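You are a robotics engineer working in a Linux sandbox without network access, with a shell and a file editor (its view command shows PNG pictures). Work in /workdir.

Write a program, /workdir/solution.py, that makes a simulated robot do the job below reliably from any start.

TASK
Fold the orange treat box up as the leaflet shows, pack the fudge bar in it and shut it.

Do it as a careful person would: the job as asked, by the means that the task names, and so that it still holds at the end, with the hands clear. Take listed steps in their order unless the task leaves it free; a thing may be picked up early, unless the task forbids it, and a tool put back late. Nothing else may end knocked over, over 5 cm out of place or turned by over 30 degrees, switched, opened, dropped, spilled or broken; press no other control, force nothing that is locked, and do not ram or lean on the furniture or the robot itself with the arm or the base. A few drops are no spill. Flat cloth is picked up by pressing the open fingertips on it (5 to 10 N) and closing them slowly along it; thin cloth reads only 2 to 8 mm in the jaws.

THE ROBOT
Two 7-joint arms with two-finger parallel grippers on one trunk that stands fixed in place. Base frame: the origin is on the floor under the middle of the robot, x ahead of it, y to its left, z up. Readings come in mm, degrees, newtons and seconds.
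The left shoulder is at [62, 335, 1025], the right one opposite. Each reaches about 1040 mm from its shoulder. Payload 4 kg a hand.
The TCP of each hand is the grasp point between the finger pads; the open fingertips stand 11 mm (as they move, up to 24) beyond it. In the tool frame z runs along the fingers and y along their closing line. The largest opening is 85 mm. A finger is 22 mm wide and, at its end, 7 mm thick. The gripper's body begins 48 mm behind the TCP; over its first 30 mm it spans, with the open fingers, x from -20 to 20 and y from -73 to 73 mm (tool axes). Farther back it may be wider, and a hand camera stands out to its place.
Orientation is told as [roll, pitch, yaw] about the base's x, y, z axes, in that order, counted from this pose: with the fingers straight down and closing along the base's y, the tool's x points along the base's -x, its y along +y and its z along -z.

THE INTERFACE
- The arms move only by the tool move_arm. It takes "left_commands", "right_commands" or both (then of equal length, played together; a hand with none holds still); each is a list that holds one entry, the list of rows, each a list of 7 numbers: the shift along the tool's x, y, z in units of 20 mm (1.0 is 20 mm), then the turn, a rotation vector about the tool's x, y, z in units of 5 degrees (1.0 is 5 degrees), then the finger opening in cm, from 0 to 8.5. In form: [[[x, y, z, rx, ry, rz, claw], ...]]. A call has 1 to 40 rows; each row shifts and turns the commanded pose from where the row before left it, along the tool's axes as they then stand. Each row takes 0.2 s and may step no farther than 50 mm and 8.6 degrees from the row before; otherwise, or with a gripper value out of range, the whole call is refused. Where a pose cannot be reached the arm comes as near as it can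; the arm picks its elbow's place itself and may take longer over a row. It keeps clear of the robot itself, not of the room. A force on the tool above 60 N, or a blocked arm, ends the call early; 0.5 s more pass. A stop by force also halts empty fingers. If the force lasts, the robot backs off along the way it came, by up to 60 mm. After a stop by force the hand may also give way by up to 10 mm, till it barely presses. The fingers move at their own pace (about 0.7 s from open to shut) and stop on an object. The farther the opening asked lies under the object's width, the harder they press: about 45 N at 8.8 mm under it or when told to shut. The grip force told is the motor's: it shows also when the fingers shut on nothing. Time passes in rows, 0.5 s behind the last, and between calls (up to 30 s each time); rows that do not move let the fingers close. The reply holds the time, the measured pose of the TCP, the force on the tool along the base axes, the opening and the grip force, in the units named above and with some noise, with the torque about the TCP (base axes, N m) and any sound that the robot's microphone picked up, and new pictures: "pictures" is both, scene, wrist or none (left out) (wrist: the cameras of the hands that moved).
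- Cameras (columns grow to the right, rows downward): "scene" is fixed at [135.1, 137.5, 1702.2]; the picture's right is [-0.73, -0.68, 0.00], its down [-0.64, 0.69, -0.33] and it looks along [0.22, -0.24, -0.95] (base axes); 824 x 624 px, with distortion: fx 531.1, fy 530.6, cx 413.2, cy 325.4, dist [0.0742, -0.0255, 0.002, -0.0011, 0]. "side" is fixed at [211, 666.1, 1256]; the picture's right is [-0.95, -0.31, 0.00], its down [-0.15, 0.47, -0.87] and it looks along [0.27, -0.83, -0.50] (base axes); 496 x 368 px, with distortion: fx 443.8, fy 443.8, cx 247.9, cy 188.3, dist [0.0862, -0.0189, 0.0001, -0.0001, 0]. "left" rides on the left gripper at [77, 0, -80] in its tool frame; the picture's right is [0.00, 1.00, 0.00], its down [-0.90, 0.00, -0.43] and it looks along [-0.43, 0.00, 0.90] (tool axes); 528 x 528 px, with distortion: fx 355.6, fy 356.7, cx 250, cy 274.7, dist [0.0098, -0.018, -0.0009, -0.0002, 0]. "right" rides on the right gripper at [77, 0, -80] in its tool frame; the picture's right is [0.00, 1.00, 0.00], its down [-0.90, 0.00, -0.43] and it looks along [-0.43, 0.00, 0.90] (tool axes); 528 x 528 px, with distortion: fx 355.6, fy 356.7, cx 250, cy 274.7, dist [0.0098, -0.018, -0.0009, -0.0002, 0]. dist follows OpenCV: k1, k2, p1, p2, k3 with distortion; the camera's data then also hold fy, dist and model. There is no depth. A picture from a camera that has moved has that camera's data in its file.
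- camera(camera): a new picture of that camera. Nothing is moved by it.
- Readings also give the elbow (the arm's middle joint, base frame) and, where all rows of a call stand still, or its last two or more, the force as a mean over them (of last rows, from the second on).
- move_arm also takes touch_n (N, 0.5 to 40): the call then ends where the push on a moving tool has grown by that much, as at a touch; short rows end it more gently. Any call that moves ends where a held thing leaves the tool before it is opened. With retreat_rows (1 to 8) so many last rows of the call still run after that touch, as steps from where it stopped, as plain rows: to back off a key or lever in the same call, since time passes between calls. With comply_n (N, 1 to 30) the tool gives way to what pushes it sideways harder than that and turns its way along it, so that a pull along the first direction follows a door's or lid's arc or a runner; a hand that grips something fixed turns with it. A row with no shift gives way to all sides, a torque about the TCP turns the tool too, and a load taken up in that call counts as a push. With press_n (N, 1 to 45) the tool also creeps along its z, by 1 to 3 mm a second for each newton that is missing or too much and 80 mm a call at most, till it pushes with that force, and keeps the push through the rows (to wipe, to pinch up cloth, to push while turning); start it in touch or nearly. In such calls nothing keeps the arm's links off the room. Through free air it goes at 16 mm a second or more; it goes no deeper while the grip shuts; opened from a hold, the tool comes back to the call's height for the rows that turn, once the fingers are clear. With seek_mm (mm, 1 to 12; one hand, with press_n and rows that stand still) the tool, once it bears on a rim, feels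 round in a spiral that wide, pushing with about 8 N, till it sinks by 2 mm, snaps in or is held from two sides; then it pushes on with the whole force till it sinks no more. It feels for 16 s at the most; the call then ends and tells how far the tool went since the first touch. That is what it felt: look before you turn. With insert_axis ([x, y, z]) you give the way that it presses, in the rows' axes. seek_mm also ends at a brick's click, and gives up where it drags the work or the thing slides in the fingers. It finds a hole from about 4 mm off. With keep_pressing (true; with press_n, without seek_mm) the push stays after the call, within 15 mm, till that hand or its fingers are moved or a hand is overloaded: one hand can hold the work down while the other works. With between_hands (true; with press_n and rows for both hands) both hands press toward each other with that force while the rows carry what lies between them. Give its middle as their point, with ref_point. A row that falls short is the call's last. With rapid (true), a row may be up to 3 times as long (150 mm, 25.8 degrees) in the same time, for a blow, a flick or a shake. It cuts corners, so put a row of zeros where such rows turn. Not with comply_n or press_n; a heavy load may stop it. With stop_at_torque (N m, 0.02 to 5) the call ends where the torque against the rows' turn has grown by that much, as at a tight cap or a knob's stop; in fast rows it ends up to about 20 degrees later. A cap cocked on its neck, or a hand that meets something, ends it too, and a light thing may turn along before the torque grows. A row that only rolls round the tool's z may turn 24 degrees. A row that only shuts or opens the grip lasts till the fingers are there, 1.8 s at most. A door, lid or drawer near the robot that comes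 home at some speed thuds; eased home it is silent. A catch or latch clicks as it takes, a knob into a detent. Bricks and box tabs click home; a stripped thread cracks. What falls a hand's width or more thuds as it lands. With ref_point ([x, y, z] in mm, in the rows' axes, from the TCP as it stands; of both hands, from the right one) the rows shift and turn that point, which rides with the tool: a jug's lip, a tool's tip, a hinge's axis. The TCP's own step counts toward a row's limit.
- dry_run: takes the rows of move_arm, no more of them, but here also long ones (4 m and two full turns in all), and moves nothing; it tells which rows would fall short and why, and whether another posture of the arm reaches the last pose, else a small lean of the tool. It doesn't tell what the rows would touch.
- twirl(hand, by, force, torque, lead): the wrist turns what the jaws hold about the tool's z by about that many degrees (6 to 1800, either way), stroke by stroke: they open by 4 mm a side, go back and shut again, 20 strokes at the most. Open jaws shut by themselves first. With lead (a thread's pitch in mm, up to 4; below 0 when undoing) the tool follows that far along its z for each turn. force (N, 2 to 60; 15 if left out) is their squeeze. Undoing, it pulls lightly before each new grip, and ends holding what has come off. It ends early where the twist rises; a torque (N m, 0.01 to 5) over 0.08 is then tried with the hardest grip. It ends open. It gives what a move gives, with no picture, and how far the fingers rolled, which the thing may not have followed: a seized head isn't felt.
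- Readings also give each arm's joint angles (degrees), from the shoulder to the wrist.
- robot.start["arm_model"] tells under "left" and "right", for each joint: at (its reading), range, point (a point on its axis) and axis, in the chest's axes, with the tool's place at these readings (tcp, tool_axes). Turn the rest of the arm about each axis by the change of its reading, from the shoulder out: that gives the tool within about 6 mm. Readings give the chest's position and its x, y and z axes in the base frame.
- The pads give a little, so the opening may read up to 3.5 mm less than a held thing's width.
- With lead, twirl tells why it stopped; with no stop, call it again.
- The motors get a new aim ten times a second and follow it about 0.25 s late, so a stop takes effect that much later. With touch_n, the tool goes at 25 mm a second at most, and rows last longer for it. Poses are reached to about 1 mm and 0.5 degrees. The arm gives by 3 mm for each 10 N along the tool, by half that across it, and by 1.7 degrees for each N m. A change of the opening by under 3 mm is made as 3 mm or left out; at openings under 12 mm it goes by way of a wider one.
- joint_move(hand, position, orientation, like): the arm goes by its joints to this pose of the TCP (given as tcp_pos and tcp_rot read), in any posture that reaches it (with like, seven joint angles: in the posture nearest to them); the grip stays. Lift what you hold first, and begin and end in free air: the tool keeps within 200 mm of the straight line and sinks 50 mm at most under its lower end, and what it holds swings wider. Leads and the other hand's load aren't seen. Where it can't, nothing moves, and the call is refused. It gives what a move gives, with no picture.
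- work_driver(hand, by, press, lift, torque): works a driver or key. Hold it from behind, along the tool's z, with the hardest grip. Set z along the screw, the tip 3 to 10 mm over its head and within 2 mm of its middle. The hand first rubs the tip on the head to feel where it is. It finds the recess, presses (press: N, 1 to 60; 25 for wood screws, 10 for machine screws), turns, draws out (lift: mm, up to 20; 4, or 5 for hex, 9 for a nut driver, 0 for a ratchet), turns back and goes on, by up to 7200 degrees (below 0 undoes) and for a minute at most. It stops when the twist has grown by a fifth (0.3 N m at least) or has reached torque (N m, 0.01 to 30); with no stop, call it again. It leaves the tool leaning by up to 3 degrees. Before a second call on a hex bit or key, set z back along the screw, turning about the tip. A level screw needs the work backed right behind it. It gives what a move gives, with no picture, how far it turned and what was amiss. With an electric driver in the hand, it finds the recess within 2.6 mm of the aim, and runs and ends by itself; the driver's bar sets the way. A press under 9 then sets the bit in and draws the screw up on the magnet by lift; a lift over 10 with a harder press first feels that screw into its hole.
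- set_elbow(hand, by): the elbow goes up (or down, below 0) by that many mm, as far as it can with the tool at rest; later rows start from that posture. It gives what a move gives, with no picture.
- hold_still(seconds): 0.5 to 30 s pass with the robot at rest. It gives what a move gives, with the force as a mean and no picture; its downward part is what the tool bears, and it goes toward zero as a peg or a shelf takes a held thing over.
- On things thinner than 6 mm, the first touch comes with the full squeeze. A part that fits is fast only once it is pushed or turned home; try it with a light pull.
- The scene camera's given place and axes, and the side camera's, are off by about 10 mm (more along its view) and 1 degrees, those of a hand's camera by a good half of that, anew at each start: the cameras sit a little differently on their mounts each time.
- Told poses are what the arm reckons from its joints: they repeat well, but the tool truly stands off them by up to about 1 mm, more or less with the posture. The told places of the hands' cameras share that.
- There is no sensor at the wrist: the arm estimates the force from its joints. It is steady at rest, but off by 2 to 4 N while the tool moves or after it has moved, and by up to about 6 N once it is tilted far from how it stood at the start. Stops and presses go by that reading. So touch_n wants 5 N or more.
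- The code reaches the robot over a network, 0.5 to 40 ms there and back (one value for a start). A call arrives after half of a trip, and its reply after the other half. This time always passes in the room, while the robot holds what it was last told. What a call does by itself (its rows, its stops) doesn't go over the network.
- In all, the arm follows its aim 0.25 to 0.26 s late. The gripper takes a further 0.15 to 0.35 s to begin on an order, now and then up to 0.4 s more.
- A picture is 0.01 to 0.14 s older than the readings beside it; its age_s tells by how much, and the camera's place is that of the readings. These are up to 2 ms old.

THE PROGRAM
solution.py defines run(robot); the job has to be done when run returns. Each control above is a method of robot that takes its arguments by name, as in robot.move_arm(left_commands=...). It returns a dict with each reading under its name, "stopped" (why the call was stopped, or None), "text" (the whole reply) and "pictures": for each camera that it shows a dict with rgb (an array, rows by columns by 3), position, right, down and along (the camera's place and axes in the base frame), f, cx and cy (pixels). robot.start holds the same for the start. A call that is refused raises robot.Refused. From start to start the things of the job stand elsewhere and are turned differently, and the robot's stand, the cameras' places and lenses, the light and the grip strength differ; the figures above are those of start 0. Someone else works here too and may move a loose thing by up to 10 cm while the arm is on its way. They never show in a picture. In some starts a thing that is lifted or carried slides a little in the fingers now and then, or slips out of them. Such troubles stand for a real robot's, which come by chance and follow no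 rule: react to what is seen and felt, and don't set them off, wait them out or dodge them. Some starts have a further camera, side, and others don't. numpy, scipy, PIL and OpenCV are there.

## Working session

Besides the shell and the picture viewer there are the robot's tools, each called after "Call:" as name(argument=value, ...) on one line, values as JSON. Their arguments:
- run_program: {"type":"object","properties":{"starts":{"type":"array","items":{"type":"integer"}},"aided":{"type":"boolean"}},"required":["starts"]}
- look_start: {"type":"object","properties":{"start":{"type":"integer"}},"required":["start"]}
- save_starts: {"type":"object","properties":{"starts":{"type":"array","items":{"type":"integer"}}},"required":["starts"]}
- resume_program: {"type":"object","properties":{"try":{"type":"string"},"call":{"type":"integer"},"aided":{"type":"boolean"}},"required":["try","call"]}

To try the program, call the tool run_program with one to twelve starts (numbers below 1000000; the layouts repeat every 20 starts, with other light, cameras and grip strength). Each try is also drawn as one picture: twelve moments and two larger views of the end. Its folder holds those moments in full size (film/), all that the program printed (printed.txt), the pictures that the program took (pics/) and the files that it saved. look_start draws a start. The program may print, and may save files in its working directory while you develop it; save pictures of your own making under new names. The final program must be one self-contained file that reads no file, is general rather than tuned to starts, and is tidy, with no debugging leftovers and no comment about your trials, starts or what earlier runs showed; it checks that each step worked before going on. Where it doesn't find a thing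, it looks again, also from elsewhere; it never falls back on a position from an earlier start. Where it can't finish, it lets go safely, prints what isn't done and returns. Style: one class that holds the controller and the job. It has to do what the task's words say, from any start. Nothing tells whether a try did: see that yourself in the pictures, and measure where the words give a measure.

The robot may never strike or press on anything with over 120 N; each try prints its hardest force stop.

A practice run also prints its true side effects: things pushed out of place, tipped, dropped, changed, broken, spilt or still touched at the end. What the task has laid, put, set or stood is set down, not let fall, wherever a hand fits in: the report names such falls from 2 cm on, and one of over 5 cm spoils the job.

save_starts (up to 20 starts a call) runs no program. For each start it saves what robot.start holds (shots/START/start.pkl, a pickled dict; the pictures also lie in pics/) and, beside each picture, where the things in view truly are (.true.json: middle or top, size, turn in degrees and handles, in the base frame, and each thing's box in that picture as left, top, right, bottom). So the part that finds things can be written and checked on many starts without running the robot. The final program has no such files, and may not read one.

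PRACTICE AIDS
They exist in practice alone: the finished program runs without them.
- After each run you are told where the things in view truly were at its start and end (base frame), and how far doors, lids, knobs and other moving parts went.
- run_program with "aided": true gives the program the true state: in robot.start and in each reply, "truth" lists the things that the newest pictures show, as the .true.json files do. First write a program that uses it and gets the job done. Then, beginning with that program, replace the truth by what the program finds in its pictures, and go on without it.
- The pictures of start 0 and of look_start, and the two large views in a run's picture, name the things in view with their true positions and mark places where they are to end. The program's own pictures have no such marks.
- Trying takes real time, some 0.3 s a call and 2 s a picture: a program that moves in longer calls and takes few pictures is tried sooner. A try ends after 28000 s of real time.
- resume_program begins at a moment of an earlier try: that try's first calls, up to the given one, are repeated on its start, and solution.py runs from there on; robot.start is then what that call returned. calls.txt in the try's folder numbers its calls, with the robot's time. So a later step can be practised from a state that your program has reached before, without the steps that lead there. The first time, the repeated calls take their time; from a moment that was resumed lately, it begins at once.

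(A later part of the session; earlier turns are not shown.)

Call:
run_program(starts=[224,225,226,227,228,229,230,231])

```text
start 224: the program ran to its end; ended at 973 s after 397 calls; force stops 0; side effects: none; picture: runs/099_start224/film.png
truly, at the start (base frame, mm): orange treat box middle [529.0, -191.0, 741.0], turned 23.0 degrees; fudge bar middle [330.0, 88.0, 751.0], turned -55.0 degrees; orange treat box inside top [528.0, -187.0, 743.0], turned 23.0 degrees; orange treat box left front ear middle [459.0, -302.0, 741.0], turned to -0.0 degrees (shut 90.0, open 0.0); orange treat box front wall middle [559.0, -261.0, 741.0], turned to 0.0 degrees (shut 90.0, open 0.0); orange treat box left outer wall middle [425.0, -234.0, 741.0], turned to 0.0 degrees (shut 90.0, open 0.0); orange treat box left wall top middle [399.0, -245.0, 741.0], turned to 0.0 degrees (shut 90.0, open 0.0); orange treat box left inner wall middle [374.0, -256.0, 741.0], turned to 0.0 degrees (shut 90.0, open 0.0); orange treat box tuck flap middle [443.0, 16.0, 741.0], turned to -0.0 degrees (shut 90.0, open 0.0); orange treat box left lid wing middle [383.0, -85.0, 741.0], turned to 0.0 degrees (shut 90.0, open 0.0); orange treat box lid middle [470.0, -50.0, 741.0], turned to -0.0 degrees (shut 90.0, open 0.0); orange treat box right front ear middle [658.0, -219.0, 741.0], turned to -0.0 degrees (shut 90.0, open 0.0); orange treat box left back ear middle [401.0, -162.0, 741.0], turned to 0.0 degrees (shut 90.0, open 0.0); orange treat box right lid wing middle [557.0, -12.0, 741.0], turned to 0.0 degrees (shut 90.0, open 0.0); orange treat box back wall middle [499.0, -119.0, 741.0], turned to -0.0 degrees (shut 90.0, open 0.0); orange treat box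 right outer wall middle [633.0, -147.0, 741.0], turned to 0.0 degrees (shut 90.0, open 0.0)
truly, at the end (base frame, mm): orange treat box middle [492.0, 3.0, 741.0], turned -90.0 degrees; fudge bar middle [482.0, 3.0, 754.0], turned -90.0 degrees; orange treat box inside top [496.0, 3.0, 743.0], turned -90.0 degrees; orange treat box back wall middle [544.0, 3.0, 766.0], turned to 91.1 degrees (shut 90.0, open 0.0); orange treat box lid middle [493.0, 3.0, 788.0], turned to 91.5 degrees (shut 90.0, open 0.0); orange treat box left wall top middle [492.0, 88.0, 790.0], turned to 91.2 degrees (shut 90.0, open 0.0); orange treat box left back ear middle [521.0, 88.0, 764.0], turned to 89.4 degrees (shut 90.0, open 0.0); orange treat box left lid wing middle [492.0, 81.0, 771.0], turned to 88.6 degrees (shut 90.0, open 0.0); orange treat box left inner wall middle [492.0, 85.0, 766.0], turned to 87.9 degrees (shut 90.0, open 0.0); orange treat box left outer wall middle [492.0, 92.0, 766.0], turned to 89.4 degrees (shut 90.0, open 0.0); orange treat box right wall top middle [492.0, -82.0, 791.0], turned to 88.4 degrees (shut 90.0, open 0.0); orange treat box right back ear middle [522.0, -82.0, 764.0], turned to 89.4 degrees (shut 90.0, open 0.0); orange treat box right lid wing middle [493.0, -74.0, 771.0], turned to 88.6 degrees (shut 90.0, open 0.0); orange treat box right inner wall middle [492.0, -78.0, 767.0], turned to 90.8 degrees (shut 90.0, open 0.0); orange treat box left front ear middle [462.0, 88.0, 765.0], turned to 89.4 degrees (shut 90.0, open 0.0); orange treat box right outer wall middle [492.0, -85.0, 766.0], turned to 89.4 degrees (shut 90.0, open 0.0)
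truly, parts that move: orange treat box left front ear turns from 90 (shut) to 0 (open) degrees: -0 at the start, -4.8 to 172 on the way, 89.4 at the end; orange treat box front wall turns from 90 (shut) to 0 (open) degrees: 0 at the start, 0 to 137.7 on the way, 89.3 at the end; orange treat box left outer wall turns from 90 (shut) to 0 (open) degrees: 0 at the start, -0.1 to 90.6 on the way, 89.4 at the end; orange treat box left wall top turns from 90 (shut) to 0 (open) degrees: 0 at the start, -2.5 to 92.8 on the way, 91.2 at the end; orange treat box left inner wall turns from 90 (shut) to 0 (open) degrees: 0 at the start, 0 to 108.4 on the way, 87.9 at the end; orange treat box tuck flap turns from 90 (shut) to 0 (open) degrees: -0 at the start, -0 to 109.1 on the way, 87.9 at the end; orange treat box left lid wing turns from 90 (shut) to 0 (open) degrees: 0 at the start, 0 to 95.4 on the way, 88.6 at the end; orange treat box lid turns from 90 (shut) to 0 (open) degrees: -0 at the start, -0.6 to 91.5 on the way, 91.5 at the end
The box is folded, packed and shut.

start 225: the program ran to its end; ended at 964 s after 403 calls; force stops 0; side effects: none; picture: runs/099_start225/film.png
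truly, at the start (base frame, mm): orange treat box middle [442.0, -63.0, 741.0], turned 150.0 degrees; fudge bar middle [441.0, 186.0, 751.0], turned -56.0 degrees; orange treat box inside top [440.0, -66.0, 743.0], turned 150.0 degrees; orange treat box front wall middle [480.0, 4.0, 741.0], turned to 0.0 degrees (shut 90.0, open 0.0); orange treat box right front ear middle [386.0, 56.0, 741.0], turned to -0.0 degrees (shut 90.0, open 0.0); orange treat box left lid wing middle [449.0, -243.0, 741.0], turned to 0.0 degrees (shut 90.0, open 0.0); orange treat box left back ear middle [498.0, -182.0, 741.0], turned to 0.0 degrees (shut 90.0, open 0.0); orange treat box left outer wall middle [541.0, -119.0, 741.0], turned to -0.0 degrees (shut 90.0, open 0.0); orange treat box left wall top middle [565.0, -133.0, 741.0], turned to 0.0 degrees (shut 90.0, open 0.0); orange treat box left front ear middle [573.0, -50.0, 741.0], turned to -0.0 degrees (shut 90.0, open 0.0); orange treat box left inner wall middle [589.0, -146.0, 741.0], turned to 0.0 degrees (shut 90.0, open 0.0); orange treat box lid middle [367.0, -196.0, 741.0], turned to -0.0 degrees (shut 90.0, open 0.0); orange treat box back wall middle [404.0, -130.0, 741.0], turned to -0.0 degrees (shut 90.0, open 0.0); orange treat box right outer wall middle [344.0, -7.0, 741.0], turned to -0.0 degrees (shut 90.0, open 0.0); orange treat box tuck flap middle [331.0, -258.0, 741.0], turned to -0.0 degrees (shut 90.0, open 0.0); orange treat box right wall top middle [320.0, 7.0, 741.0], turned to -0.0 degrees (shut 90.0, open 0.0)
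truly, at the end (base frame, mm): orange treat box middle [493.0, 0.0, 741.0], turned -90.0 degrees; fudge bar middle [485.0, 0.0, 754.0], turned -90.0 degrees; orange treat box inside top [497.0, 0.0, 743.0], turned -90.0 degrees; orange treat box back wall middle [545.0, 0.0, 766.0], turned to 91.1 degrees (shut 90.0, open 0.0); orange treat box lid middle [494.0, 0.0, 788.0], turned to 91.5 degrees (shut 90.0, open 0.0); orange treat box left wall top middle [493.0, 86.0, 791.0], turned to 86.9 degrees (shut 90.0, open 0.0); orange treat box left back ear middle [523.0, 85.0, 764.0], turned to 89.4 degrees (shut 90.0, open 0.0); orange treat box left lid wing middle [494.0, 78.0, 771.0], turned to 88.6 degrees (shut 90.0, open 0.0); orange treat box left inner wall middle [493.0, 82.0, 767.0], turned to 92.2 degrees (shut 90.0, open 0.0); orange treat box right wall top middle [493.0, -85.0, 791.0], turned to 87.4 degrees (shut 90.0, open 0.0); orange treat box left outer wall middle [493.0, 89.0, 766.0], turned to 89.4 degrees (shut 90.0, open 0.0); orange treat box right back ear middle [522.0, -85.0, 764.0], turned to 89.4 degrees (shut 90.0, open 0.0); orange treat box right lid wing middle [493.0, -77.0, 771.0], turned to 88.6 degrees (shut 90.0, open 0.0); orange treat box right inner wall middle [493.0, -81.0, 767.0], turned to 91.8 degrees (shut 90.0, open 0.0); orange treat box left front ear middle [463.0, 86.0, 765.0], turned to 89.4 degrees (shut 90.0, open 0.0); orange treat box right outer wall middle [493.0, -88.0, 766.0], turned to 89.4 degrees (shut 90.0, open 0.0)
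truly, parts that move: orange treat box front wall turns from 90 (shut) to 0 (open) degrees: 0 at the start, 0 to 136.8 on the way, 89.3 at the end; orange treat box right front ear turns from 90 (shut) to 0 (open) degrees: -0 at the start, -3.7 to 172 on the way, 89.4 at the end; orange treat box left lid wing turns from 90 (shut) to 0 (open) degrees: 0 at the start, -0.1 to 95 on the way, 88.6 at the end; orange treat box left back ear turns from 90 (shut) to 0 (open) degrees: 0 at the start, -1.4 to 162 on the way, 89.4 at the end; orange treat box left outer wall turns from 90 (shut) to 0 (open) degrees: -0 at the start, -0.1 to 90.7 on the way, 89.4 at the end; orange treat box left wall top turns from 90 (shut) to 0 (open) degrees: 0 at the start, -3.1 to 92 on the way, 86.9 at the end; orange treat box left front ear turns from 90 (shut) to 0 (open) degrees: -0 at the start, -3.7 to 172 on the way, 89.4 at the end; orange treat box left inner wall turns from 90 (shut) to 0 (open) degrees: 0 at the start, 0 to 104.7 on the way, 92.2 at the end
The box is folded, packed and shut.

start 226: the program ran to its end; ended at 937 s after 379 calls; force stops 0; side effects: none; picture: runs/099_start226/film.png
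truly, at the start (base frame, mm): orange treat box middle [465.0, -168.0, 741.0], turned 22.0 degrees; fudge bar middle [415.0, 212.0, 751.0], turned 29.0 degrees; orange treat box inside top [463.0, -164.0, 743.0], turned 22.0 degrees; orange treat box front wall middle [494.0, -239.0, 741.0], turned to 0.0 degrees (shut 90.0, open 0.0); orange treat box right front ear middle [593.0, -197.0, 741.0], turned to -0.0 degrees (shut 90.0, open 0.0); orange treat box left front ear middle [394.0, -279.0, 741.0], turned to -0.0 degrees (shut 90.0, open 0.0); orange treat box tuck flap middle [380.0, 40.0, 741.0], turned to -0.0 degrees (shut 90.0, open 0.0); orange treat box right lid wing middle [494.0, 10.0, 741.0], turned to 0.0 degrees (shut 90.0, open 0.0); orange treat box lid middle [407.0, -27.0, 741.0], turned to -0.0 degrees (shut 90.0, open 0.0); orange treat box right outer wall middle [569.0, -125.0, 741.0], turned to -0.0 degrees (shut 90.0, open 0.0); orange treat box left outer wall middle [360.0, -211.0, 741.0], turned to -0.0 degrees (shut 90.0, open 0.0); orange treat box right wall top middle [595.0, -114.0, 741.0], turned to 0.0 degrees (shut 90.0, open 0.0); orange treat box left wall top middle [335.0, -221.0, 741.0], turned to 0.0 degrees (shut 90.0, open 0.0); orange treat box right back ear middle [536.0, -57.0, 741.0], turned to 0.0 degrees (shut 90.0, open 0.0); orange treat box right inner wall middle [620.0, -104.0, 741.0], turned to 0.0 degrees (shut 90.0, open 0.0); orange treat box left inner wall middle [309.0, -232.0, 741.0], turned to 0.0 degrees (shut 90.0, open 0.0)
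truly, at the end (base frame, mm): orange treat box middle [487.0, 1.0, 741.0], turned -89.0 degrees; fudge bar middle [478.0, -1.0, 754.0], turned -89.0 degrees; orange treat box inside top [491.0, 1.0, 743.0], turned -89.0 degrees; orange treat box back wall middle [539.0, 2.0, 766.0], turned to 91.1 degrees (shut 90.0, open 0.0); orange treat box lid middle [488.0, 1.0, 788.0], turned to 91.5 degrees (shut 90.0, open 0.0); orange treat box left wall top middle [486.0, 87.0, 790.0], turned to 92.2 degrees (shut 90.0, open 0.0); orange treat box left back ear middle [515.0, 87.0, 764.0], turned to 89.5 degrees (shut 90.0, open 0.0); orange treat box left lid wing middle [486.0, 79.0, 771.0], turned to 88.6 degrees (shut 90.0, open 0.0); orange treat box left inner wall middle [486.0, 83.0, 766.0], turned to 86.9 degrees (shut 90.0, open 0.0); orange treat box right wall top middle [488.0, -84.0, 791.0], turned to 85.6 degrees (shut 90.0, open 0.0); orange treat box left outer wall middle [486.0, 90.0, 766.0], turned to 89.4 degrees (shut 90.0, open 0.0); orange treat box right back ear middle [517.0, -83.0, 764.0], turned to 89.5 degrees (shut 90.0, open 0.0); orange treat box right lid wing middle [488.0, -76.0, 771.0], turned to 88.6 degrees (shut 90.0, open 0.0); orange treat box right inner wall middle [488.0, -80.0, 767.0], turned to 93.5 degrees (shut 90.0, open 0.0); orange treat box left front ear middle [456.0, 86.0, 765.0], turned to 89.4 degrees (shut 90.0, open 0.0); orange treat box right outer wall middle [488.0, -87.0, 766.0], turned to 89.4 degrees (shut 90.0, open 0.0)
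truly, parts that move: orange treat box front wall turns from 90 (shut) to 0 (open) degrees: 0 at the start, 0 to 137 on the way, 89.3 at the end; orange treat box right front ear turns from 90 (shut) to 0 (open) degrees: -0 at the start, -3.9 to 172 on the way, 89.4 at the end; orange treat box left front ear turns from 90 (shut) to 0 (open) degrees: -0 at the start, -3.9 to 172 on the way, 89.4 at the end; orange treat box tuck flap turns from 90 (shut) to 0 (open) degrees: -0 at the start, -0 to 109.6 on the way, 87.9 at the end; orange treat box right lid wing turns from 90 (shut) to 0 (open) degrees: 0 at the start, 0 to 94.9 on the way, 88.6 at the end; orange treat box lid turns from 90 (shut) to 0 (open) degrees: -0 at the start, -1.4 to 91.5 on the way, 91.5 at the end; orange treat box right outer wall turns from 90 (shut) to 0 (open) degrees: -0 at the start, -0 to 90.6 on the way, 89.4 at the end; orange treat box left outer wall turns from 90 (shut) to 0 (open) degrees: -0 at the start, -0.1 to 90.5 on the way, 89.4 at the end
The box is folded, packed and shut.

start 227: the program ran to its end; ended at 948 s after 406 calls; force stops 0; side effects: none; picture: runs/099_start227/film.png
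truly, at the start (base frame, mm): orange treat box middle [414.0, -85.0, 741.0], turned -133.0 degrees; fudge bar middle [373.0, 108.0, 751.0], turned 106.0 degrees; orange treat box inside top [417.0, -88.0, 743.0], turned -133.0 degrees; orange treat box right lid wing middle [463.0, -259.0, 741.0], turned to 0.0 degrees (shut 90.0, open 0.0); orange treat box tuck flap middle [579.0, -237.0, 741.0], turned to -0.0 degrees (shut 90.0, open 0.0); orange treat box lid middle [527.0, -188.0, 741.0], turned to -0.0 degrees (shut 90.0, open 0.0); orange treat box right back ear middle [397.0, -215.0, 741.0], turned to 0.0 degrees (shut 90.0, open 0.0); orange treat box back wall middle [471.0, -137.0, 741.0], turned to -0.0 degrees (shut 90.0, open 0.0); orange treat box left front ear middle [431.0, 45.0, 741.0], turned to -0.0 degrees (shut 90.0, open 0.0); orange treat box left lid wing middle [591.0, -119.0, 741.0], turned to 0.0 degrees (shut 90.0, open 0.0); orange treat box left inner wall middle [528.0, 39.0, 741.0], turned to 0.0 degrees (shut 90.0, open 0.0); orange treat box left wall top middle [509.0, 19.0, 741.0], turned to 0.0 degrees (shut 90.0, open 0.0); orange treat box left outer wall middle [491.0, -2.0, 741.0], turned to -0.0 degrees (shut 90.0, open 0.0); orange treat box right outer wall middle [338.0, -168.0, 741.0], turned to -0.0 degrees (shut 90.0, open 0.0); orange treat box right wall top middle [319.0, -189.0, 741.0], turned to 0.0 degrees (shut 90.0, open 0.0); orange treat box right inner wall middle [300.0, -209.0, 741.0], turned to 0.0 degrees (shut 90.0, open 0.0)
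truly, at the end (base frame, mm): orange treat box middle [493.0, 2.0, 741.0], turned -89.0 degrees; fudge bar middle [488.0, 1.0, 754.0], turned 92.0 degrees; orange treat box inside top [497.0, 2.0, 743.0], turned -89.0 degrees; orange treat box back wall middle [546.0, 3.0, 766.0], turned to 91.1 degrees (shut 90.0, open 0.0); orange treat box lid middle [494.0, 2.0, 788.0], turned to 91.5 degrees (shut 90.0, open 0.0); orange treat box left wall top middle [492.0, 87.0, 790.0], turned to 91.6 degrees (shut 90.0, open 0.0); orange treat box left back ear middle [521.0, 87.0, 764.0], turned to 89.5 degrees (shut 90.0, open 0.0); orange treat box left lid wing middle [492.0, 79.0, 771.0], turned to 88.6 degrees (shut 90.0, open 0.0); orange treat box left inner wall middle [492.0, 83.0, 766.0], turned to 87.6 degrees (shut 90.0, open 0.0); orange treat box left outer wall middle [492.0, 90.0, 766.0], turned to 89.4 degrees (shut 90.0, open 0.0); orange treat box right wall top middle [495.0, -84.0, 791.0], turned to 89.3 degrees (shut 90.0, open 0.0); orange treat box right back ear middle [525.0, -83.0, 764.0], turned to 89.4 degrees (shut 90.0, open 0.0); orange treat box right lid wing middle [495.0, -76.0, 771.0], turned to 88.6 degrees (shut 90.0, open 0.0); orange treat box right inner wall middle [495.0, -80.0, 767.0], turned to 89.9 degrees (shut 90.0, open 0.0); orange treat box left front ear middle [462.0, 86.0, 765.0], turned to 89.4 degrees (shut 90.0, open 0.0); orange treat box right outer wall middle [495.0, -87.0, 766.0], turned to 89.4 degrees (shut 90.0, open 0.0)
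truly, parts that move: orange treat box right lid wing turns from 90 (shut) to 0 (open) degrees: 0 at the start, -0.2 to 94.7 on the way, 88.6 at the end; orange treat box tuck flap turns from 90 (shut) to 0 (open) degrees: -0 at the start, -0 to 107.5 on the way, 87.9 at the end; orange treat box lid turns from 90 (shut) to 0 (open) degrees: -0 at the start, -0.9 to 91.5 on the way, 91.5 at the end; orange treat box right back ear turns from 90 (shut) to 0 (open) degrees: 0 at the start, -1.4 to 170.3 on the way, 89.4 at the end; orange treat box back wall turns from 90 (shut) to 0 (open) degrees: -0 at the start, -0 to 135.6 on the way, 91.1 at the end; orange treat box left front ear turns from 90 (shut) to 0 (open) degrees: -0 at the start, -5.8 to 172 on the way, 89.4 at the end; orange treat box left lid wing turns from 90 (shut) to 0 (open) degrees: 0 at the start, -0.4 to 95.7 on the way, 88.6 at the end; orange treat box left inner wall turns from 90 (shut) to 0 (open) degrees: 0 at the start, 0 to 107.3 on the way, 87.6 at the end
The box is folded, packed and shut.

start 228: the program ran to its end; ended at 1014 s after 413 calls; force stops 0; side effects: none; picture: runs/099_start228/film.png
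truly, at the start (base frame, mm): orange treat box middle [435.0, -151.0, 741.0], turned 148.0 degrees; fudge bar middle [403.0, 123.0, 751.0], turned 153.0 degrees; orange treat box inside top [433.0, -155.0, 743.0], turned 148.0 degrees; orange treat box left back ear middle [485.0, -273.0, 741.0], turned to 0.0 degrees (shut 90.0, open 0.0); orange treat box left inner wall middle [577.0, -241.0, 741.0], turned to 0.0 degrees (shut 90.0, open 0.0); orange treat box left wall top middle [554.0, -227.0, 741.0], turned to 0.0 degrees (shut 90.0, open 0.0); orange treat box left outer wall middle [530.0, -212.0, 741.0], turned to -0.0 degrees (shut 90.0, open 0.0); orange treat box left lid wing middle [432.0, -332.0, 741.0], turned to 0.0 degrees (shut 90.0, open 0.0); orange treat box left front ear middle [566.0, -145.0, 741.0], turned to -0.0 degrees (shut 90.0, open 0.0); orange treat box back wall middle [394.0, -216.0, 741.0], turned to -0.0 degrees (shut 90.0, open 0.0); orange treat box lid middle [353.0, -280.0, 741.0], turned to -0.0 degrees (shut 90.0, open 0.0); orange treat box tuck flap middle [315.0, -341.0, 741.0], turned to -0.0 degrees (shut 90.0, open 0.0); orange treat box front wall middle [476.0, -86.0, 741.0], turned to 0.0 degrees (shut 90.0, open 0.0); orange treat box right front ear middle [384.0, -30.0, 741.0], turned to -0.0 degrees (shut 90.0, open 0.0); box leaflet middle [838.0, -175.0, 873.0], turned -98.0 degrees; orange treat box right lid wing middle [273.0, -231.0, 741.0], turned to 0.0 degrees (shut 90.0, open 0.0)
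truly, at the end (base frame, mm): orange treat box middle [492.0, 3.0, 741.0], turned -89.0 degrees; fudge bar middle [482.0, 7.0, 754.0], turned 92.0 degrees; orange treat box inside top [496.0, 3.0, 743.0], turned -89.0 degrees; orange treat box back wall middle [544.0, 4.0, 766.0], turned to 91.1 degrees (shut 90.0, open 0.0); orange treat box lid middle [493.0, 3.0, 788.0], turned to 91.5 degrees (shut 90.0, open 0.0); orange treat box left wall top middle [490.0, 88.0, 791.0], turned to 90.1 degrees (shut 90.0, open 0.0); orange treat box left back ear middle [520.0, 89.0, 764.0], turned to 89.4 degrees (shut 90.0, open 0.0); orange treat box left lid wing middle [491.0, 80.0, 771.0], turned to 88.6 degrees (shut 90.0, open 0.0); orange treat box left inner wall middle [490.0, 84.0, 766.0], turned to 89.0 degrees (shut 90.0, open 0.0); orange treat box left outer wall middle [490.0, 92.0, 766.0], turned to 89.4 degrees (shut 90.0, open 0.0); orange treat box right wall top middle [493.0, -82.0, 791.0], turned to 90.2 degrees (shut 90.0, open 0.0); orange treat box right back ear middle [523.0, -82.0, 764.0], turned to 89.4 degrees (shut 90.0, open 0.0); orange treat box right lid wing middle [494.0, -74.0, 771.0], turned to 88.6 degrees (shut 90.0, open 0.0); orange treat box right inner wall middle [493.0, -78.0, 766.0], turned to 89.0 degrees (shut 90.0, open 0.0); orange treat box left front ear middle [460.0, 88.0, 765.0], turned to 89.4 degrees (shut 90.0, open 0.0); orange treat box right outer wall middle [493.0, -86.0, 766.0], turned to 89.4 degrees (shut 90.0, open 0.0)
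truly, parts that move: orange treat box left back ear turns from 90 (shut) to 0 (open) degrees: 0 at the start, -1.3 to 157.8 on the way, 89.4 at the end; orange treat box left inner wall turns from 90 (shut) to 0 (open) degrees: 0 at the start, 0 to 108.7 on the way, 89 at the end; orange treat box left wall top turns from 90 (shut) to 0 (open) degrees: 0 at the start, -2.3 to 93.6 on the way, 90.1 at the end; orange treat box left outer wall turns from 90 (shut) to 0 (open) degrees: -0 at the start, -0.1 to 90.5 on the way, 89.4 at the end; orange treat box left lid wing turns from 90 (shut) to 0 (open) degrees: 0 at the start, 0 to 96 on the way, 88.6 at the end; orange treat box left front ear turns from 90 (shut) to 0 (open) degrees: -0 at the start, -4.8 to 172 on the way, 89.4 at the end; orange treat box back wall turns from 90 (shut) to 0 (open) degrees: -0 at the start, -0 to 135.4 on the way, 91.1 at the end; orange treat box lid turns from 90 (shut) to 0 (open) degrees: -0 at the start, -1 to 91.5 on the way, 91.5 at the end
While sliding the box: the box is not where it was seen.
The box is folded, packed and shut.

start 229: the program ran to its end; ended at 922 s after 382 calls; force stops 0; side effects: none; picture: runs/099_start229/film.png
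truly, at the start (base frame, mm): orange treat box middle [502.0, -31.0, 741.0], turned -20.0 degrees; fudge bar middle [432.0, 211.0, 751.0], turned -139.0 degrees; orange treat box inside top [504.0, -27.0, 743.0], turned -20.0 degrees; orange treat box left lid wing middle [466.0, 146.0, 741.0], turned to 0.0 degrees (shut 90.0, open 0.0); orange treat box left back ear middle [427.0, 77.0, 741.0], turned to 0.0 degrees (shut 90.0, open 0.0); orange treat box front wall middle [476.0, -103.0, 741.0], turned to 0.0 degrees (shut 90.0, open 0.0); orange treat box left front ear middle [375.0, -65.0, 741.0], turned to -0.0 degrees (shut 90.0, open 0.0); orange treat box lid middle [555.0, 112.0, 741.0], turned to -0.0 degrees (shut 90.0, open 0.0); orange treat box tuck flap middle [580.0, 180.0, 741.0], turned to -0.0 degrees (shut 90.0, open 0.0); orange treat box right front ear middle [577.0, -139.0, 741.0], turned to -0.0 degrees (shut 90.0, open 0.0); orange treat box back wall middle [529.0, 42.0, 741.0], turned to -0.0 degrees (shut 90.0, open 0.0); orange treat box left outer wall middle [396.0, 8.0, 741.0], turned to -0.0 degrees (shut 90.0, open 0.0); orange treat box left wall top middle [370.0, 17.0, 741.0], turned to 0.0 degrees (shut 90.0, open 0.0); orange treat box left inner wall middle [344.0, 27.0, 741.0], turned to 0.0 degrees (shut 90.0, open 0.0); orange treat box right outer wall middle [608.0, -70.0, 741.0], turned to -0.0 degrees (shut 90.0, open 0.0); orange treat box right wall top middle [635.0, -79.0, 741.0], turned to 0.0 degrees (shut 90.0, open 0.0)
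truly, at the end (base frame, mm): orange treat box middle [496.0, 0.0, 741.0], turned -89.0 degrees; fudge bar middle [489.0, 1.0, 754.0], turned 92.0 degrees; orange treat box inside top [500.0, 0.0, 743.0], turned -89.0 degrees; orange treat box back wall middle [548.0, 2.0, 766.0], turned to 91.1 degrees (shut 90.0, open 0.0); orange treat box lid middle [497.0, 0.0, 788.0], turned to 91.5 degrees (shut 90.0, open 0.0); orange treat box left wall top middle [494.0, 86.0, 791.0], turned to 89.3 degrees (shut 90.0, open 0.0); orange treat box left back ear middle [524.0, 86.0, 764.0], turned to 89.4 degrees (shut 90.0, open 0.0); orange treat box left lid wing middle [495.0, 78.0, 771.0], turned to 88.6 degrees (shut 90.0, open 0.0); orange treat box left inner wall middle [494.0, 82.0, 767.0], turned to 89.9 degrees (shut 90.0, open 0.0); orange treat box left outer wall middle [494.0, 89.0, 766.0], turned to 89.4 degrees (shut 90.0, open 0.0); orange treat box right wall top middle [498.0, -85.0, 791.0], turned to 87.2 degrees (shut 90.0, open 0.0); orange treat box right back ear middle [527.0, -84.0, 764.0], turned to 89.4 degrees (shut 90.0, open 0.0); orange treat box right lid wing middle [498.0, -77.0, 771.0], turned to 88.6 degrees (shut 90.0, open 0.0); orange treat box right inner wall middle [498.0, -81.0, 767.0], turned to 91.9 degrees (shut 90.0, open 0.0); orange treat box left front ear middle [464.0, 85.0, 765.0], turned to 89.4 degrees (shut 90.0, open 0.0); orange treat box right outer wall middle [498.0, -88.0, 766.0], turned to 89.4 degrees (shut 90.0, open 0.0)
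truly, parts that move: orange treat box left lid wing turns from 90 (shut) to 0 (open) degrees: 0 at the start, 0 to 95.1 on the way, 88.6 at the end; orange treat box left back ear turns from 90 (shut) to 0 (open) degrees: 0 at the start, -1.3 to 163 on the way, 89.4 at the end; orange treat box front wall turns from 90 (shut) to 0 (open) degrees: 0 at the start, 0 to 137.3 on the way, 89.3 at the end; orange treat box left front ear turns from 90 (shut) to 0 (open) degrees: -0 at the start, -4.3 to 172 on the way, 89.4 at the end; orange treat box lid turns from 90 (shut) to 0 (open) degrees: -0 at the start, -0.9 to 91.5 on the way, 91.5 at the end; orange treat box tuck flap turns from 90 (shut) to 0 (open) degrees: -0 at the start, -0 to 105.9 on the way, 87.9 at the end; orange treat box right front ear turns from 90 (shut) to 0 (open) degrees: -0 at the start, -4.4 to 172 on the way, 89.4 at the end; orange treat box back wall turns from 90 (shut) to 0 (open) degrees: -0 at the start, -0 to 135.3 on the way, 91.1 at the end
The box is folded, packed and shut.

start 230: the program ran to its end; ended at 942 s after 388 calls; force stops 0; side effects: none; picture: runs/099_start230/film.png
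truly, at the start (base frame, mm): orange treat box middle [423.0, -167.0, 741.0], turned -113.0 degrees; fudge bar middle [473.0, 133.0, 751.0], turned -99.0 degrees; orange treat box inside top [427.0, -169.0, 743.0], turned -113.0 degrees; orange treat box left inner wall middle [490.0, -13.0, 741.0], turned to 0.0 degrees (shut 90.0, open 0.0); orange treat box left wall top middle [479.0, -38.0, 741.0], turned to 0.0 degrees (shut 90.0, open 0.0); orange treat box left front ear middle [397.0, -39.0, 741.0], turned to -0.0 degrees (shut 90.0, open 0.0); orange treat box left outer wall middle [468.0, -64.0, 741.0], turned to -0.0 degrees (shut 90.0, open 0.0); orange treat box right back ear middle [450.0, -296.0, 741.0], turned to 0.0 degrees (shut 90.0, open 0.0); orange treat box right lid wing middle [527.0, -315.0, 741.0], turned to 0.0 degrees (shut 90.0, open 0.0); orange treat box back wall middle [494.0, -198.0, 741.0], turned to -0.0 degrees (shut 90.0, open 0.0); orange treat box right outer wall middle [378.0, -271.0, 741.0], turned to -0.0 degrees (shut 90.0, open 0.0); orange treat box right wall top middle [367.0, -297.0, 741.0], turned to 0.0 degrees (shut 90.0, open 0.0); orange treat box lid middle [563.0, -228.0, 741.0], turned to -0.0 degrees (shut 90.0, open 0.0); orange treat box right inner wall middle [356.0, -322.0, 741.0], turned to 0.0 degrees (shut 90.0, open 0.0); orange treat box left back ear middle [536.0, -99.0, 741.0], turned to 0.0 degrees (shut 90.0, open 0.0); orange treat box right front ear middle [311.0, -236.0, 741.0], turned to -0.0 degrees (shut 90.0, open 0.0)
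truly, at the end (base frame, mm): orange treat box middle [490.0, 3.0, 741.0], turned -89.0 degrees; fudge bar middle [481.0, 1.0, 754.0], turned -89.0 degrees; orange treat box inside top [494.0, 3.0, 743.0], turned -89.0 degrees; orange treat box back wall middle [542.0, 3.0, 766.0], turned to 91.1 degrees (shut 90.0, open 0.0); orange treat box lid middle [490.0, 3.0, 788.0], turned to 91.5 degrees (shut 90.0, open 0.0); orange treat box left wall top middle [488.0, 88.0, 791.0], turned to 89.8 degrees (shut 90.0, open 0.0); orange treat box left back ear middle [518.0, 88.0, 764.0], turned to 89.4 degrees (shut 90.0, open 0.0); orange treat box left lid wing middle [489.0, 80.0, 771.0], turned to 88.6 degrees (shut 90.0, open 0.0); orange treat box left inner wall middle [488.0, 84.0, 767.0], turned to 89.4 degrees (shut 90.0, open 0.0); orange treat box right wall top middle [491.0, -83.0, 791.0], turned to 89.2 degrees (shut 90.0, open 0.0); orange treat box left outer wall middle [488.0, 91.0, 766.0], turned to 89.4 degrees (shut 90.0, open 0.0); orange treat box right back ear middle [521.0, -82.0, 764.0], turned to 89.4 degrees (shut 90.0, open 0.0); orange treat box right lid wing middle [491.0, -75.0, 771.0], turned to 88.6 degrees (shut 90.0, open 0.0); orange treat box right inner wall middle [491.0, -79.0, 767.0], turned to 90.0 degrees (shut 90.0, open 0.0); orange treat box left front ear middle [458.0, 87.0, 765.0], turned to 89.4 degrees (shut 90.0, open 0.0); orange treat box right outer wall middle [491.0, -86.0, 766.0], turned to 89.4 degrees (shut 90.0, open 0.0)
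truly, parts that move: orange treat box left inner wall turns from 90 (shut) to 0 (open) degrees: 0 at the start, 0 to 107.2 on the way, 89.4 at the end; orange treat box left wall top turns from 90 (shut) to 0 (open) degrees: 0 at the start, -3 to 95.4 on the way, 89.8 at the end; orange treat box left front ear turns from 90 (shut) to 0 (open) degrees: -0 at the start, -3.4 to 172 on the way, 89.4 at the end; orange treat box left outer wall turns from 90 (shut) to 0 (open) degrees: -0 at the start, -0.1 to 90.6 on the way, 89.4 at the end; orange treat box right back ear turns from 90 (shut) to 0 (open) degrees: 0 at the start, -1.4 to 166.2 on the way, 89.4 at the end; orange treat box right lid wing turns from 90 (shut) to 0 (open) degrees: 0 at the start, 0 to 95.1 on the way, 88.6 at the end; orange treat box back wall turns from 90 (shut) to 0 (open) degrees: -0 at the start, -0 to 135.6 on the way, 91.1 at the end; orange treat box right outer wall turns from 90 (shut) to 0 (open) degrees: -0 at the start, -0 to 90.5 on the way, 89.4 at the end
The box is folded, packed and shut.

start 231: the program ran to its end; ended at 948 s after 391 calls; force stops 0; side effects: none; picture: runs/099_start231/film.png
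truly, at the start (base frame, mm): orange treat box middle [528.0, -183.0, 741.0], turned 20.0 degrees; fudge bar middle [494.0, 157.0, 751.0], turned -50.0 degrees; orange treat box inside top [527.0, -179.0, 743.0], turned 20.0 degrees; orange treat box front wall middle [554.0, -255.0, 741.0], turned to 0.0 degrees (shut 90.0, open 0.0); orange treat box left front ear middle [452.0, -290.0, 741.0], turned to -0.0 degrees (shut 90.0, open 0.0); orange treat box right front ear middle [655.0, -218.0, 741.0], turned to -0.0 degrees (shut 90.0, open 0.0); orange treat box left outer wall middle [422.0, -221.0, 741.0], turned to -0.0 degrees (shut 90.0, open 0.0); orange treat box tuck flap middle [453.0, 29.0, 741.0], turned to -0.0 degrees (shut 90.0, open 0.0); orange treat box left wall top middle [396.0, -230.0, 741.0], turned to 0.0 degrees (shut 90.0, open 0.0); orange treat box right lid wing middle [566.0, -6.0, 741.0], turned to 0.0 degrees (shut 90.0, open 0.0); orange treat box left inner wall middle [370.0, -239.0, 741.0], turned to 0.0 degrees (shut 90.0, open 0.0); orange treat box right outer wall middle [635.0, -145.0, 741.0], turned to -0.0 degrees (shut 90.0, open 0.0); orange treat box back wall middle [502.0, -110.0, 741.0], turned to -0.0 degrees (shut 90.0, open 0.0); orange treat box lid middle [477.0, -39.0, 741.0], turned to -0.0 degrees (shut 90.0, open 0.0); orange treat box right wall top middle [661.0, -135.0, 741.0], turned to 0.0 degrees (shut 90.0, open 0.0); orange treat box left back ear middle [402.0, -147.0, 741.0], turned to 0.0 degrees (shut 90.0, open 0.0)
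truly, at the end (base frame, mm): orange treat box middle [492.0, 3.0, 741.0], turned -90.0 degrees; fudge bar middle [483.0, 3.0, 754.0], turned -90.0 degrees; orange treat box inside top [496.0, 3.0, 743.0], turned -90.0 degrees; orange treat box back wall middle [544.0, 3.0, 766.0], turned to 91.1 degrees (shut 90.0, open 0.0); orange treat box lid middle [492.0, 3.0, 788.0], turned to 91.5 degrees (shut 90.0, open 0.0); orange treat box left wall top middle [492.0, 88.0, 791.0], turned to 88.3 degrees (shut 90.0, open 0.0); orange treat box left back ear middle [522.0, 88.0, 764.0], turned to 89.4 degrees (shut 90.0, open 0.0); orange treat box left lid wing middle [492.0, 80.0, 771.0], turned to 88.6 degrees (shut 90.0, open 0.0); orange treat box left inner wall middle [492.0, 84.0, 767.0], turned to 90.9 degrees (shut 90.0, open 0.0); orange treat box right wall top middle [491.0, -82.0, 791.0], turned to 87.9 degrees (shut 90.0, open 0.0); orange treat box left outer wall middle [492.0, 92.0, 766.0], turned to 89.4 degrees (shut 90.0, open 0.0); orange treat box right back ear middle [521.0, -82.0, 764.0], turned to 89.4 degrees (shut 90.0, open 0.0); orange treat box right lid wing middle [492.0, -74.0, 771.0], turned to 88.6 degrees (shut 90.0, open 0.0); orange treat box right inner wall middle [491.0, -78.0, 767.0], turned to 91.2 degrees (shut 90.0, open 0.0); orange treat box left front ear middle [462.0, 88.0, 765.0], turned to 89.4 degrees (shut 90.0, open 0.0); orange treat box right outer wall middle [491.0, -86.0, 766.0], turned to 89.4 degrees (shut 90.0, open 0.0)
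truly, parts that move: orange treat box front wall turns from 90 (shut) to 0 (open) degrees: 0 at the start, 0 to 136.3 on the way, 89.3 at the end; orange treat box left front ear turns from 90 (shut) to 0 (open) degrees: -0 at the start, -3 to 172 on the way, 89.4 at the end; orange treat box right front ear turns from 90 (shut) to 0 (open) degrees: -0 at the start, -3 to 172 on the way, 89.4 at the end; orange treat box left outer wall turns from 90 (shut) to 0 (open) degrees: -0 at the start, -0.1 to 90.6 on the way, 89.4 at the end; orange treat box tuck flap turns from 90 (shut) to 0 (open) degrees: -0 at the start, -0 to 110.2 on the way, 87.9 at the end; orange treat box left wall top turns from 90 (shut) to 0 (open) degrees: 0 at the start, -3.1 to 89.1 on the way, 88.3 at the end; orange treat box right lid wing turns from 90 (shut) to 0 (open) degrees: 0 at the start, 0 to 94.9 on the way, 88.6 at the end; orange treat box left inner wall turns from 90 (shut) to 0 (open) degrees: 0 at the start, 0 to 107.8 on the way, 90.9 at the end
The box is folded, packed and shut.
```

```bash
cd /workdir && md5sum solution.py && wc -l solution.py && ls && ls -d */ && ls tries 2>/dev/null | tail -30
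```

```text
66ff25953e3d7c8b2baaaed7fe9b76c8  solution.py
1389 solution.py
__pycache__
dev
pics
runs
shots
solution.py
src
start0
__pycache__/
dev/
pics/
runs/
shots/
src/
start0/
```

```bash
cd /workdir && ls runs | tail -24; ls runs/099_start228; ls runs/099_start228/film; cat dev/mont.py; for d in runs/09[789]_*; do echo "== $d"; tail -n 6 $d/printed.txt; done
```

```text
093_start110
094_start110
095_start110
096_start42
097_start112
097_start113
097_start114
097_start115
097_start116
097_start117
098_start118
098_start119
098_start220
098_start221
098_start222
098_start223
099_start224
099_start225
099_start226
099_start227
099_start228
099_start229
099_start230
099_start231
calls.txt
film
film.png
pics
printed.txt
solution.py
00_0s.png
01_38s.png
02_85s.png
03_107s.png
04_165s.png
05_210s.png
06_319s.png
07_406s.png
08_576s.png
09_725s.png
10_948s.png
11_1014s.png
import sys
from PIL import Image
# usage: mont.py out cols size file[:x0,y0,x1,y1] ...
out,cols,size=sys.argv[1],int(sys.argv[2]),int(sys.argv[3]); ims=[]
for a in sys.argv[4:]:
    f,_,c=a.partition(':'); im=Image.open(f).convert('RGB')
    if c: im=im.crop(tuple(map(int,c.split(','))))
    s=size/im.size[0]; ims.append(im.resize((size,int(im.size[1]*s)),Image.LANCZOS))
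h=max(i.size[1] for i in ims); W=Image.new('RGB',(cols*size,h*((len(ims)+cols-1)//cols)))
for j,i in enumerate(ims): W.paste(i,((j%cols)*size,(j//cols)*h))
W.save(out)
== runs/097_start112
The box is folded, packed and shut.
== runs/097_start113
The box is folded, packed and shut.
== runs/097_start114
The box is folded, packed and shut.
== runs/097_start115
While setting the fudge bar aside: the fudge bar is not where it was seen.
The box is folded, packed and shut.
== runs/097_start116
The box is folded, packed and shut.
== runs/097_start117
The box is folded, packed and shut.
== runs/098_start118
The box is folded, packed and shut.
== runs/098_start119
The box is folded, packed and shut.
== runs/098_start220
The box is folded, packed and shut.
== runs/098_start221
The box is folded, packed and shut.
== runs/098_start222
The box is folded, packed and shut.
== runs/098_start223
The box is folded, packed and shut.
== runs/099_start224
The box is folded, packed and shut.
== runs/099_start225
The box is folded, packed and shut.
== runs/099_start226
The box is folded, packed and shut.
== runs/099_start227
The box is folded, packed and shut.
== runs/099_start228
While sliding the box: the box is not where it was seen.
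The box is folded, packed and shut.
== runs/099_start229
The box is folded, packed and shut.
== runs/099_start230
The box is folded, packed and shut.
== runs/099_start231
The box is folded, packed and shut.
```

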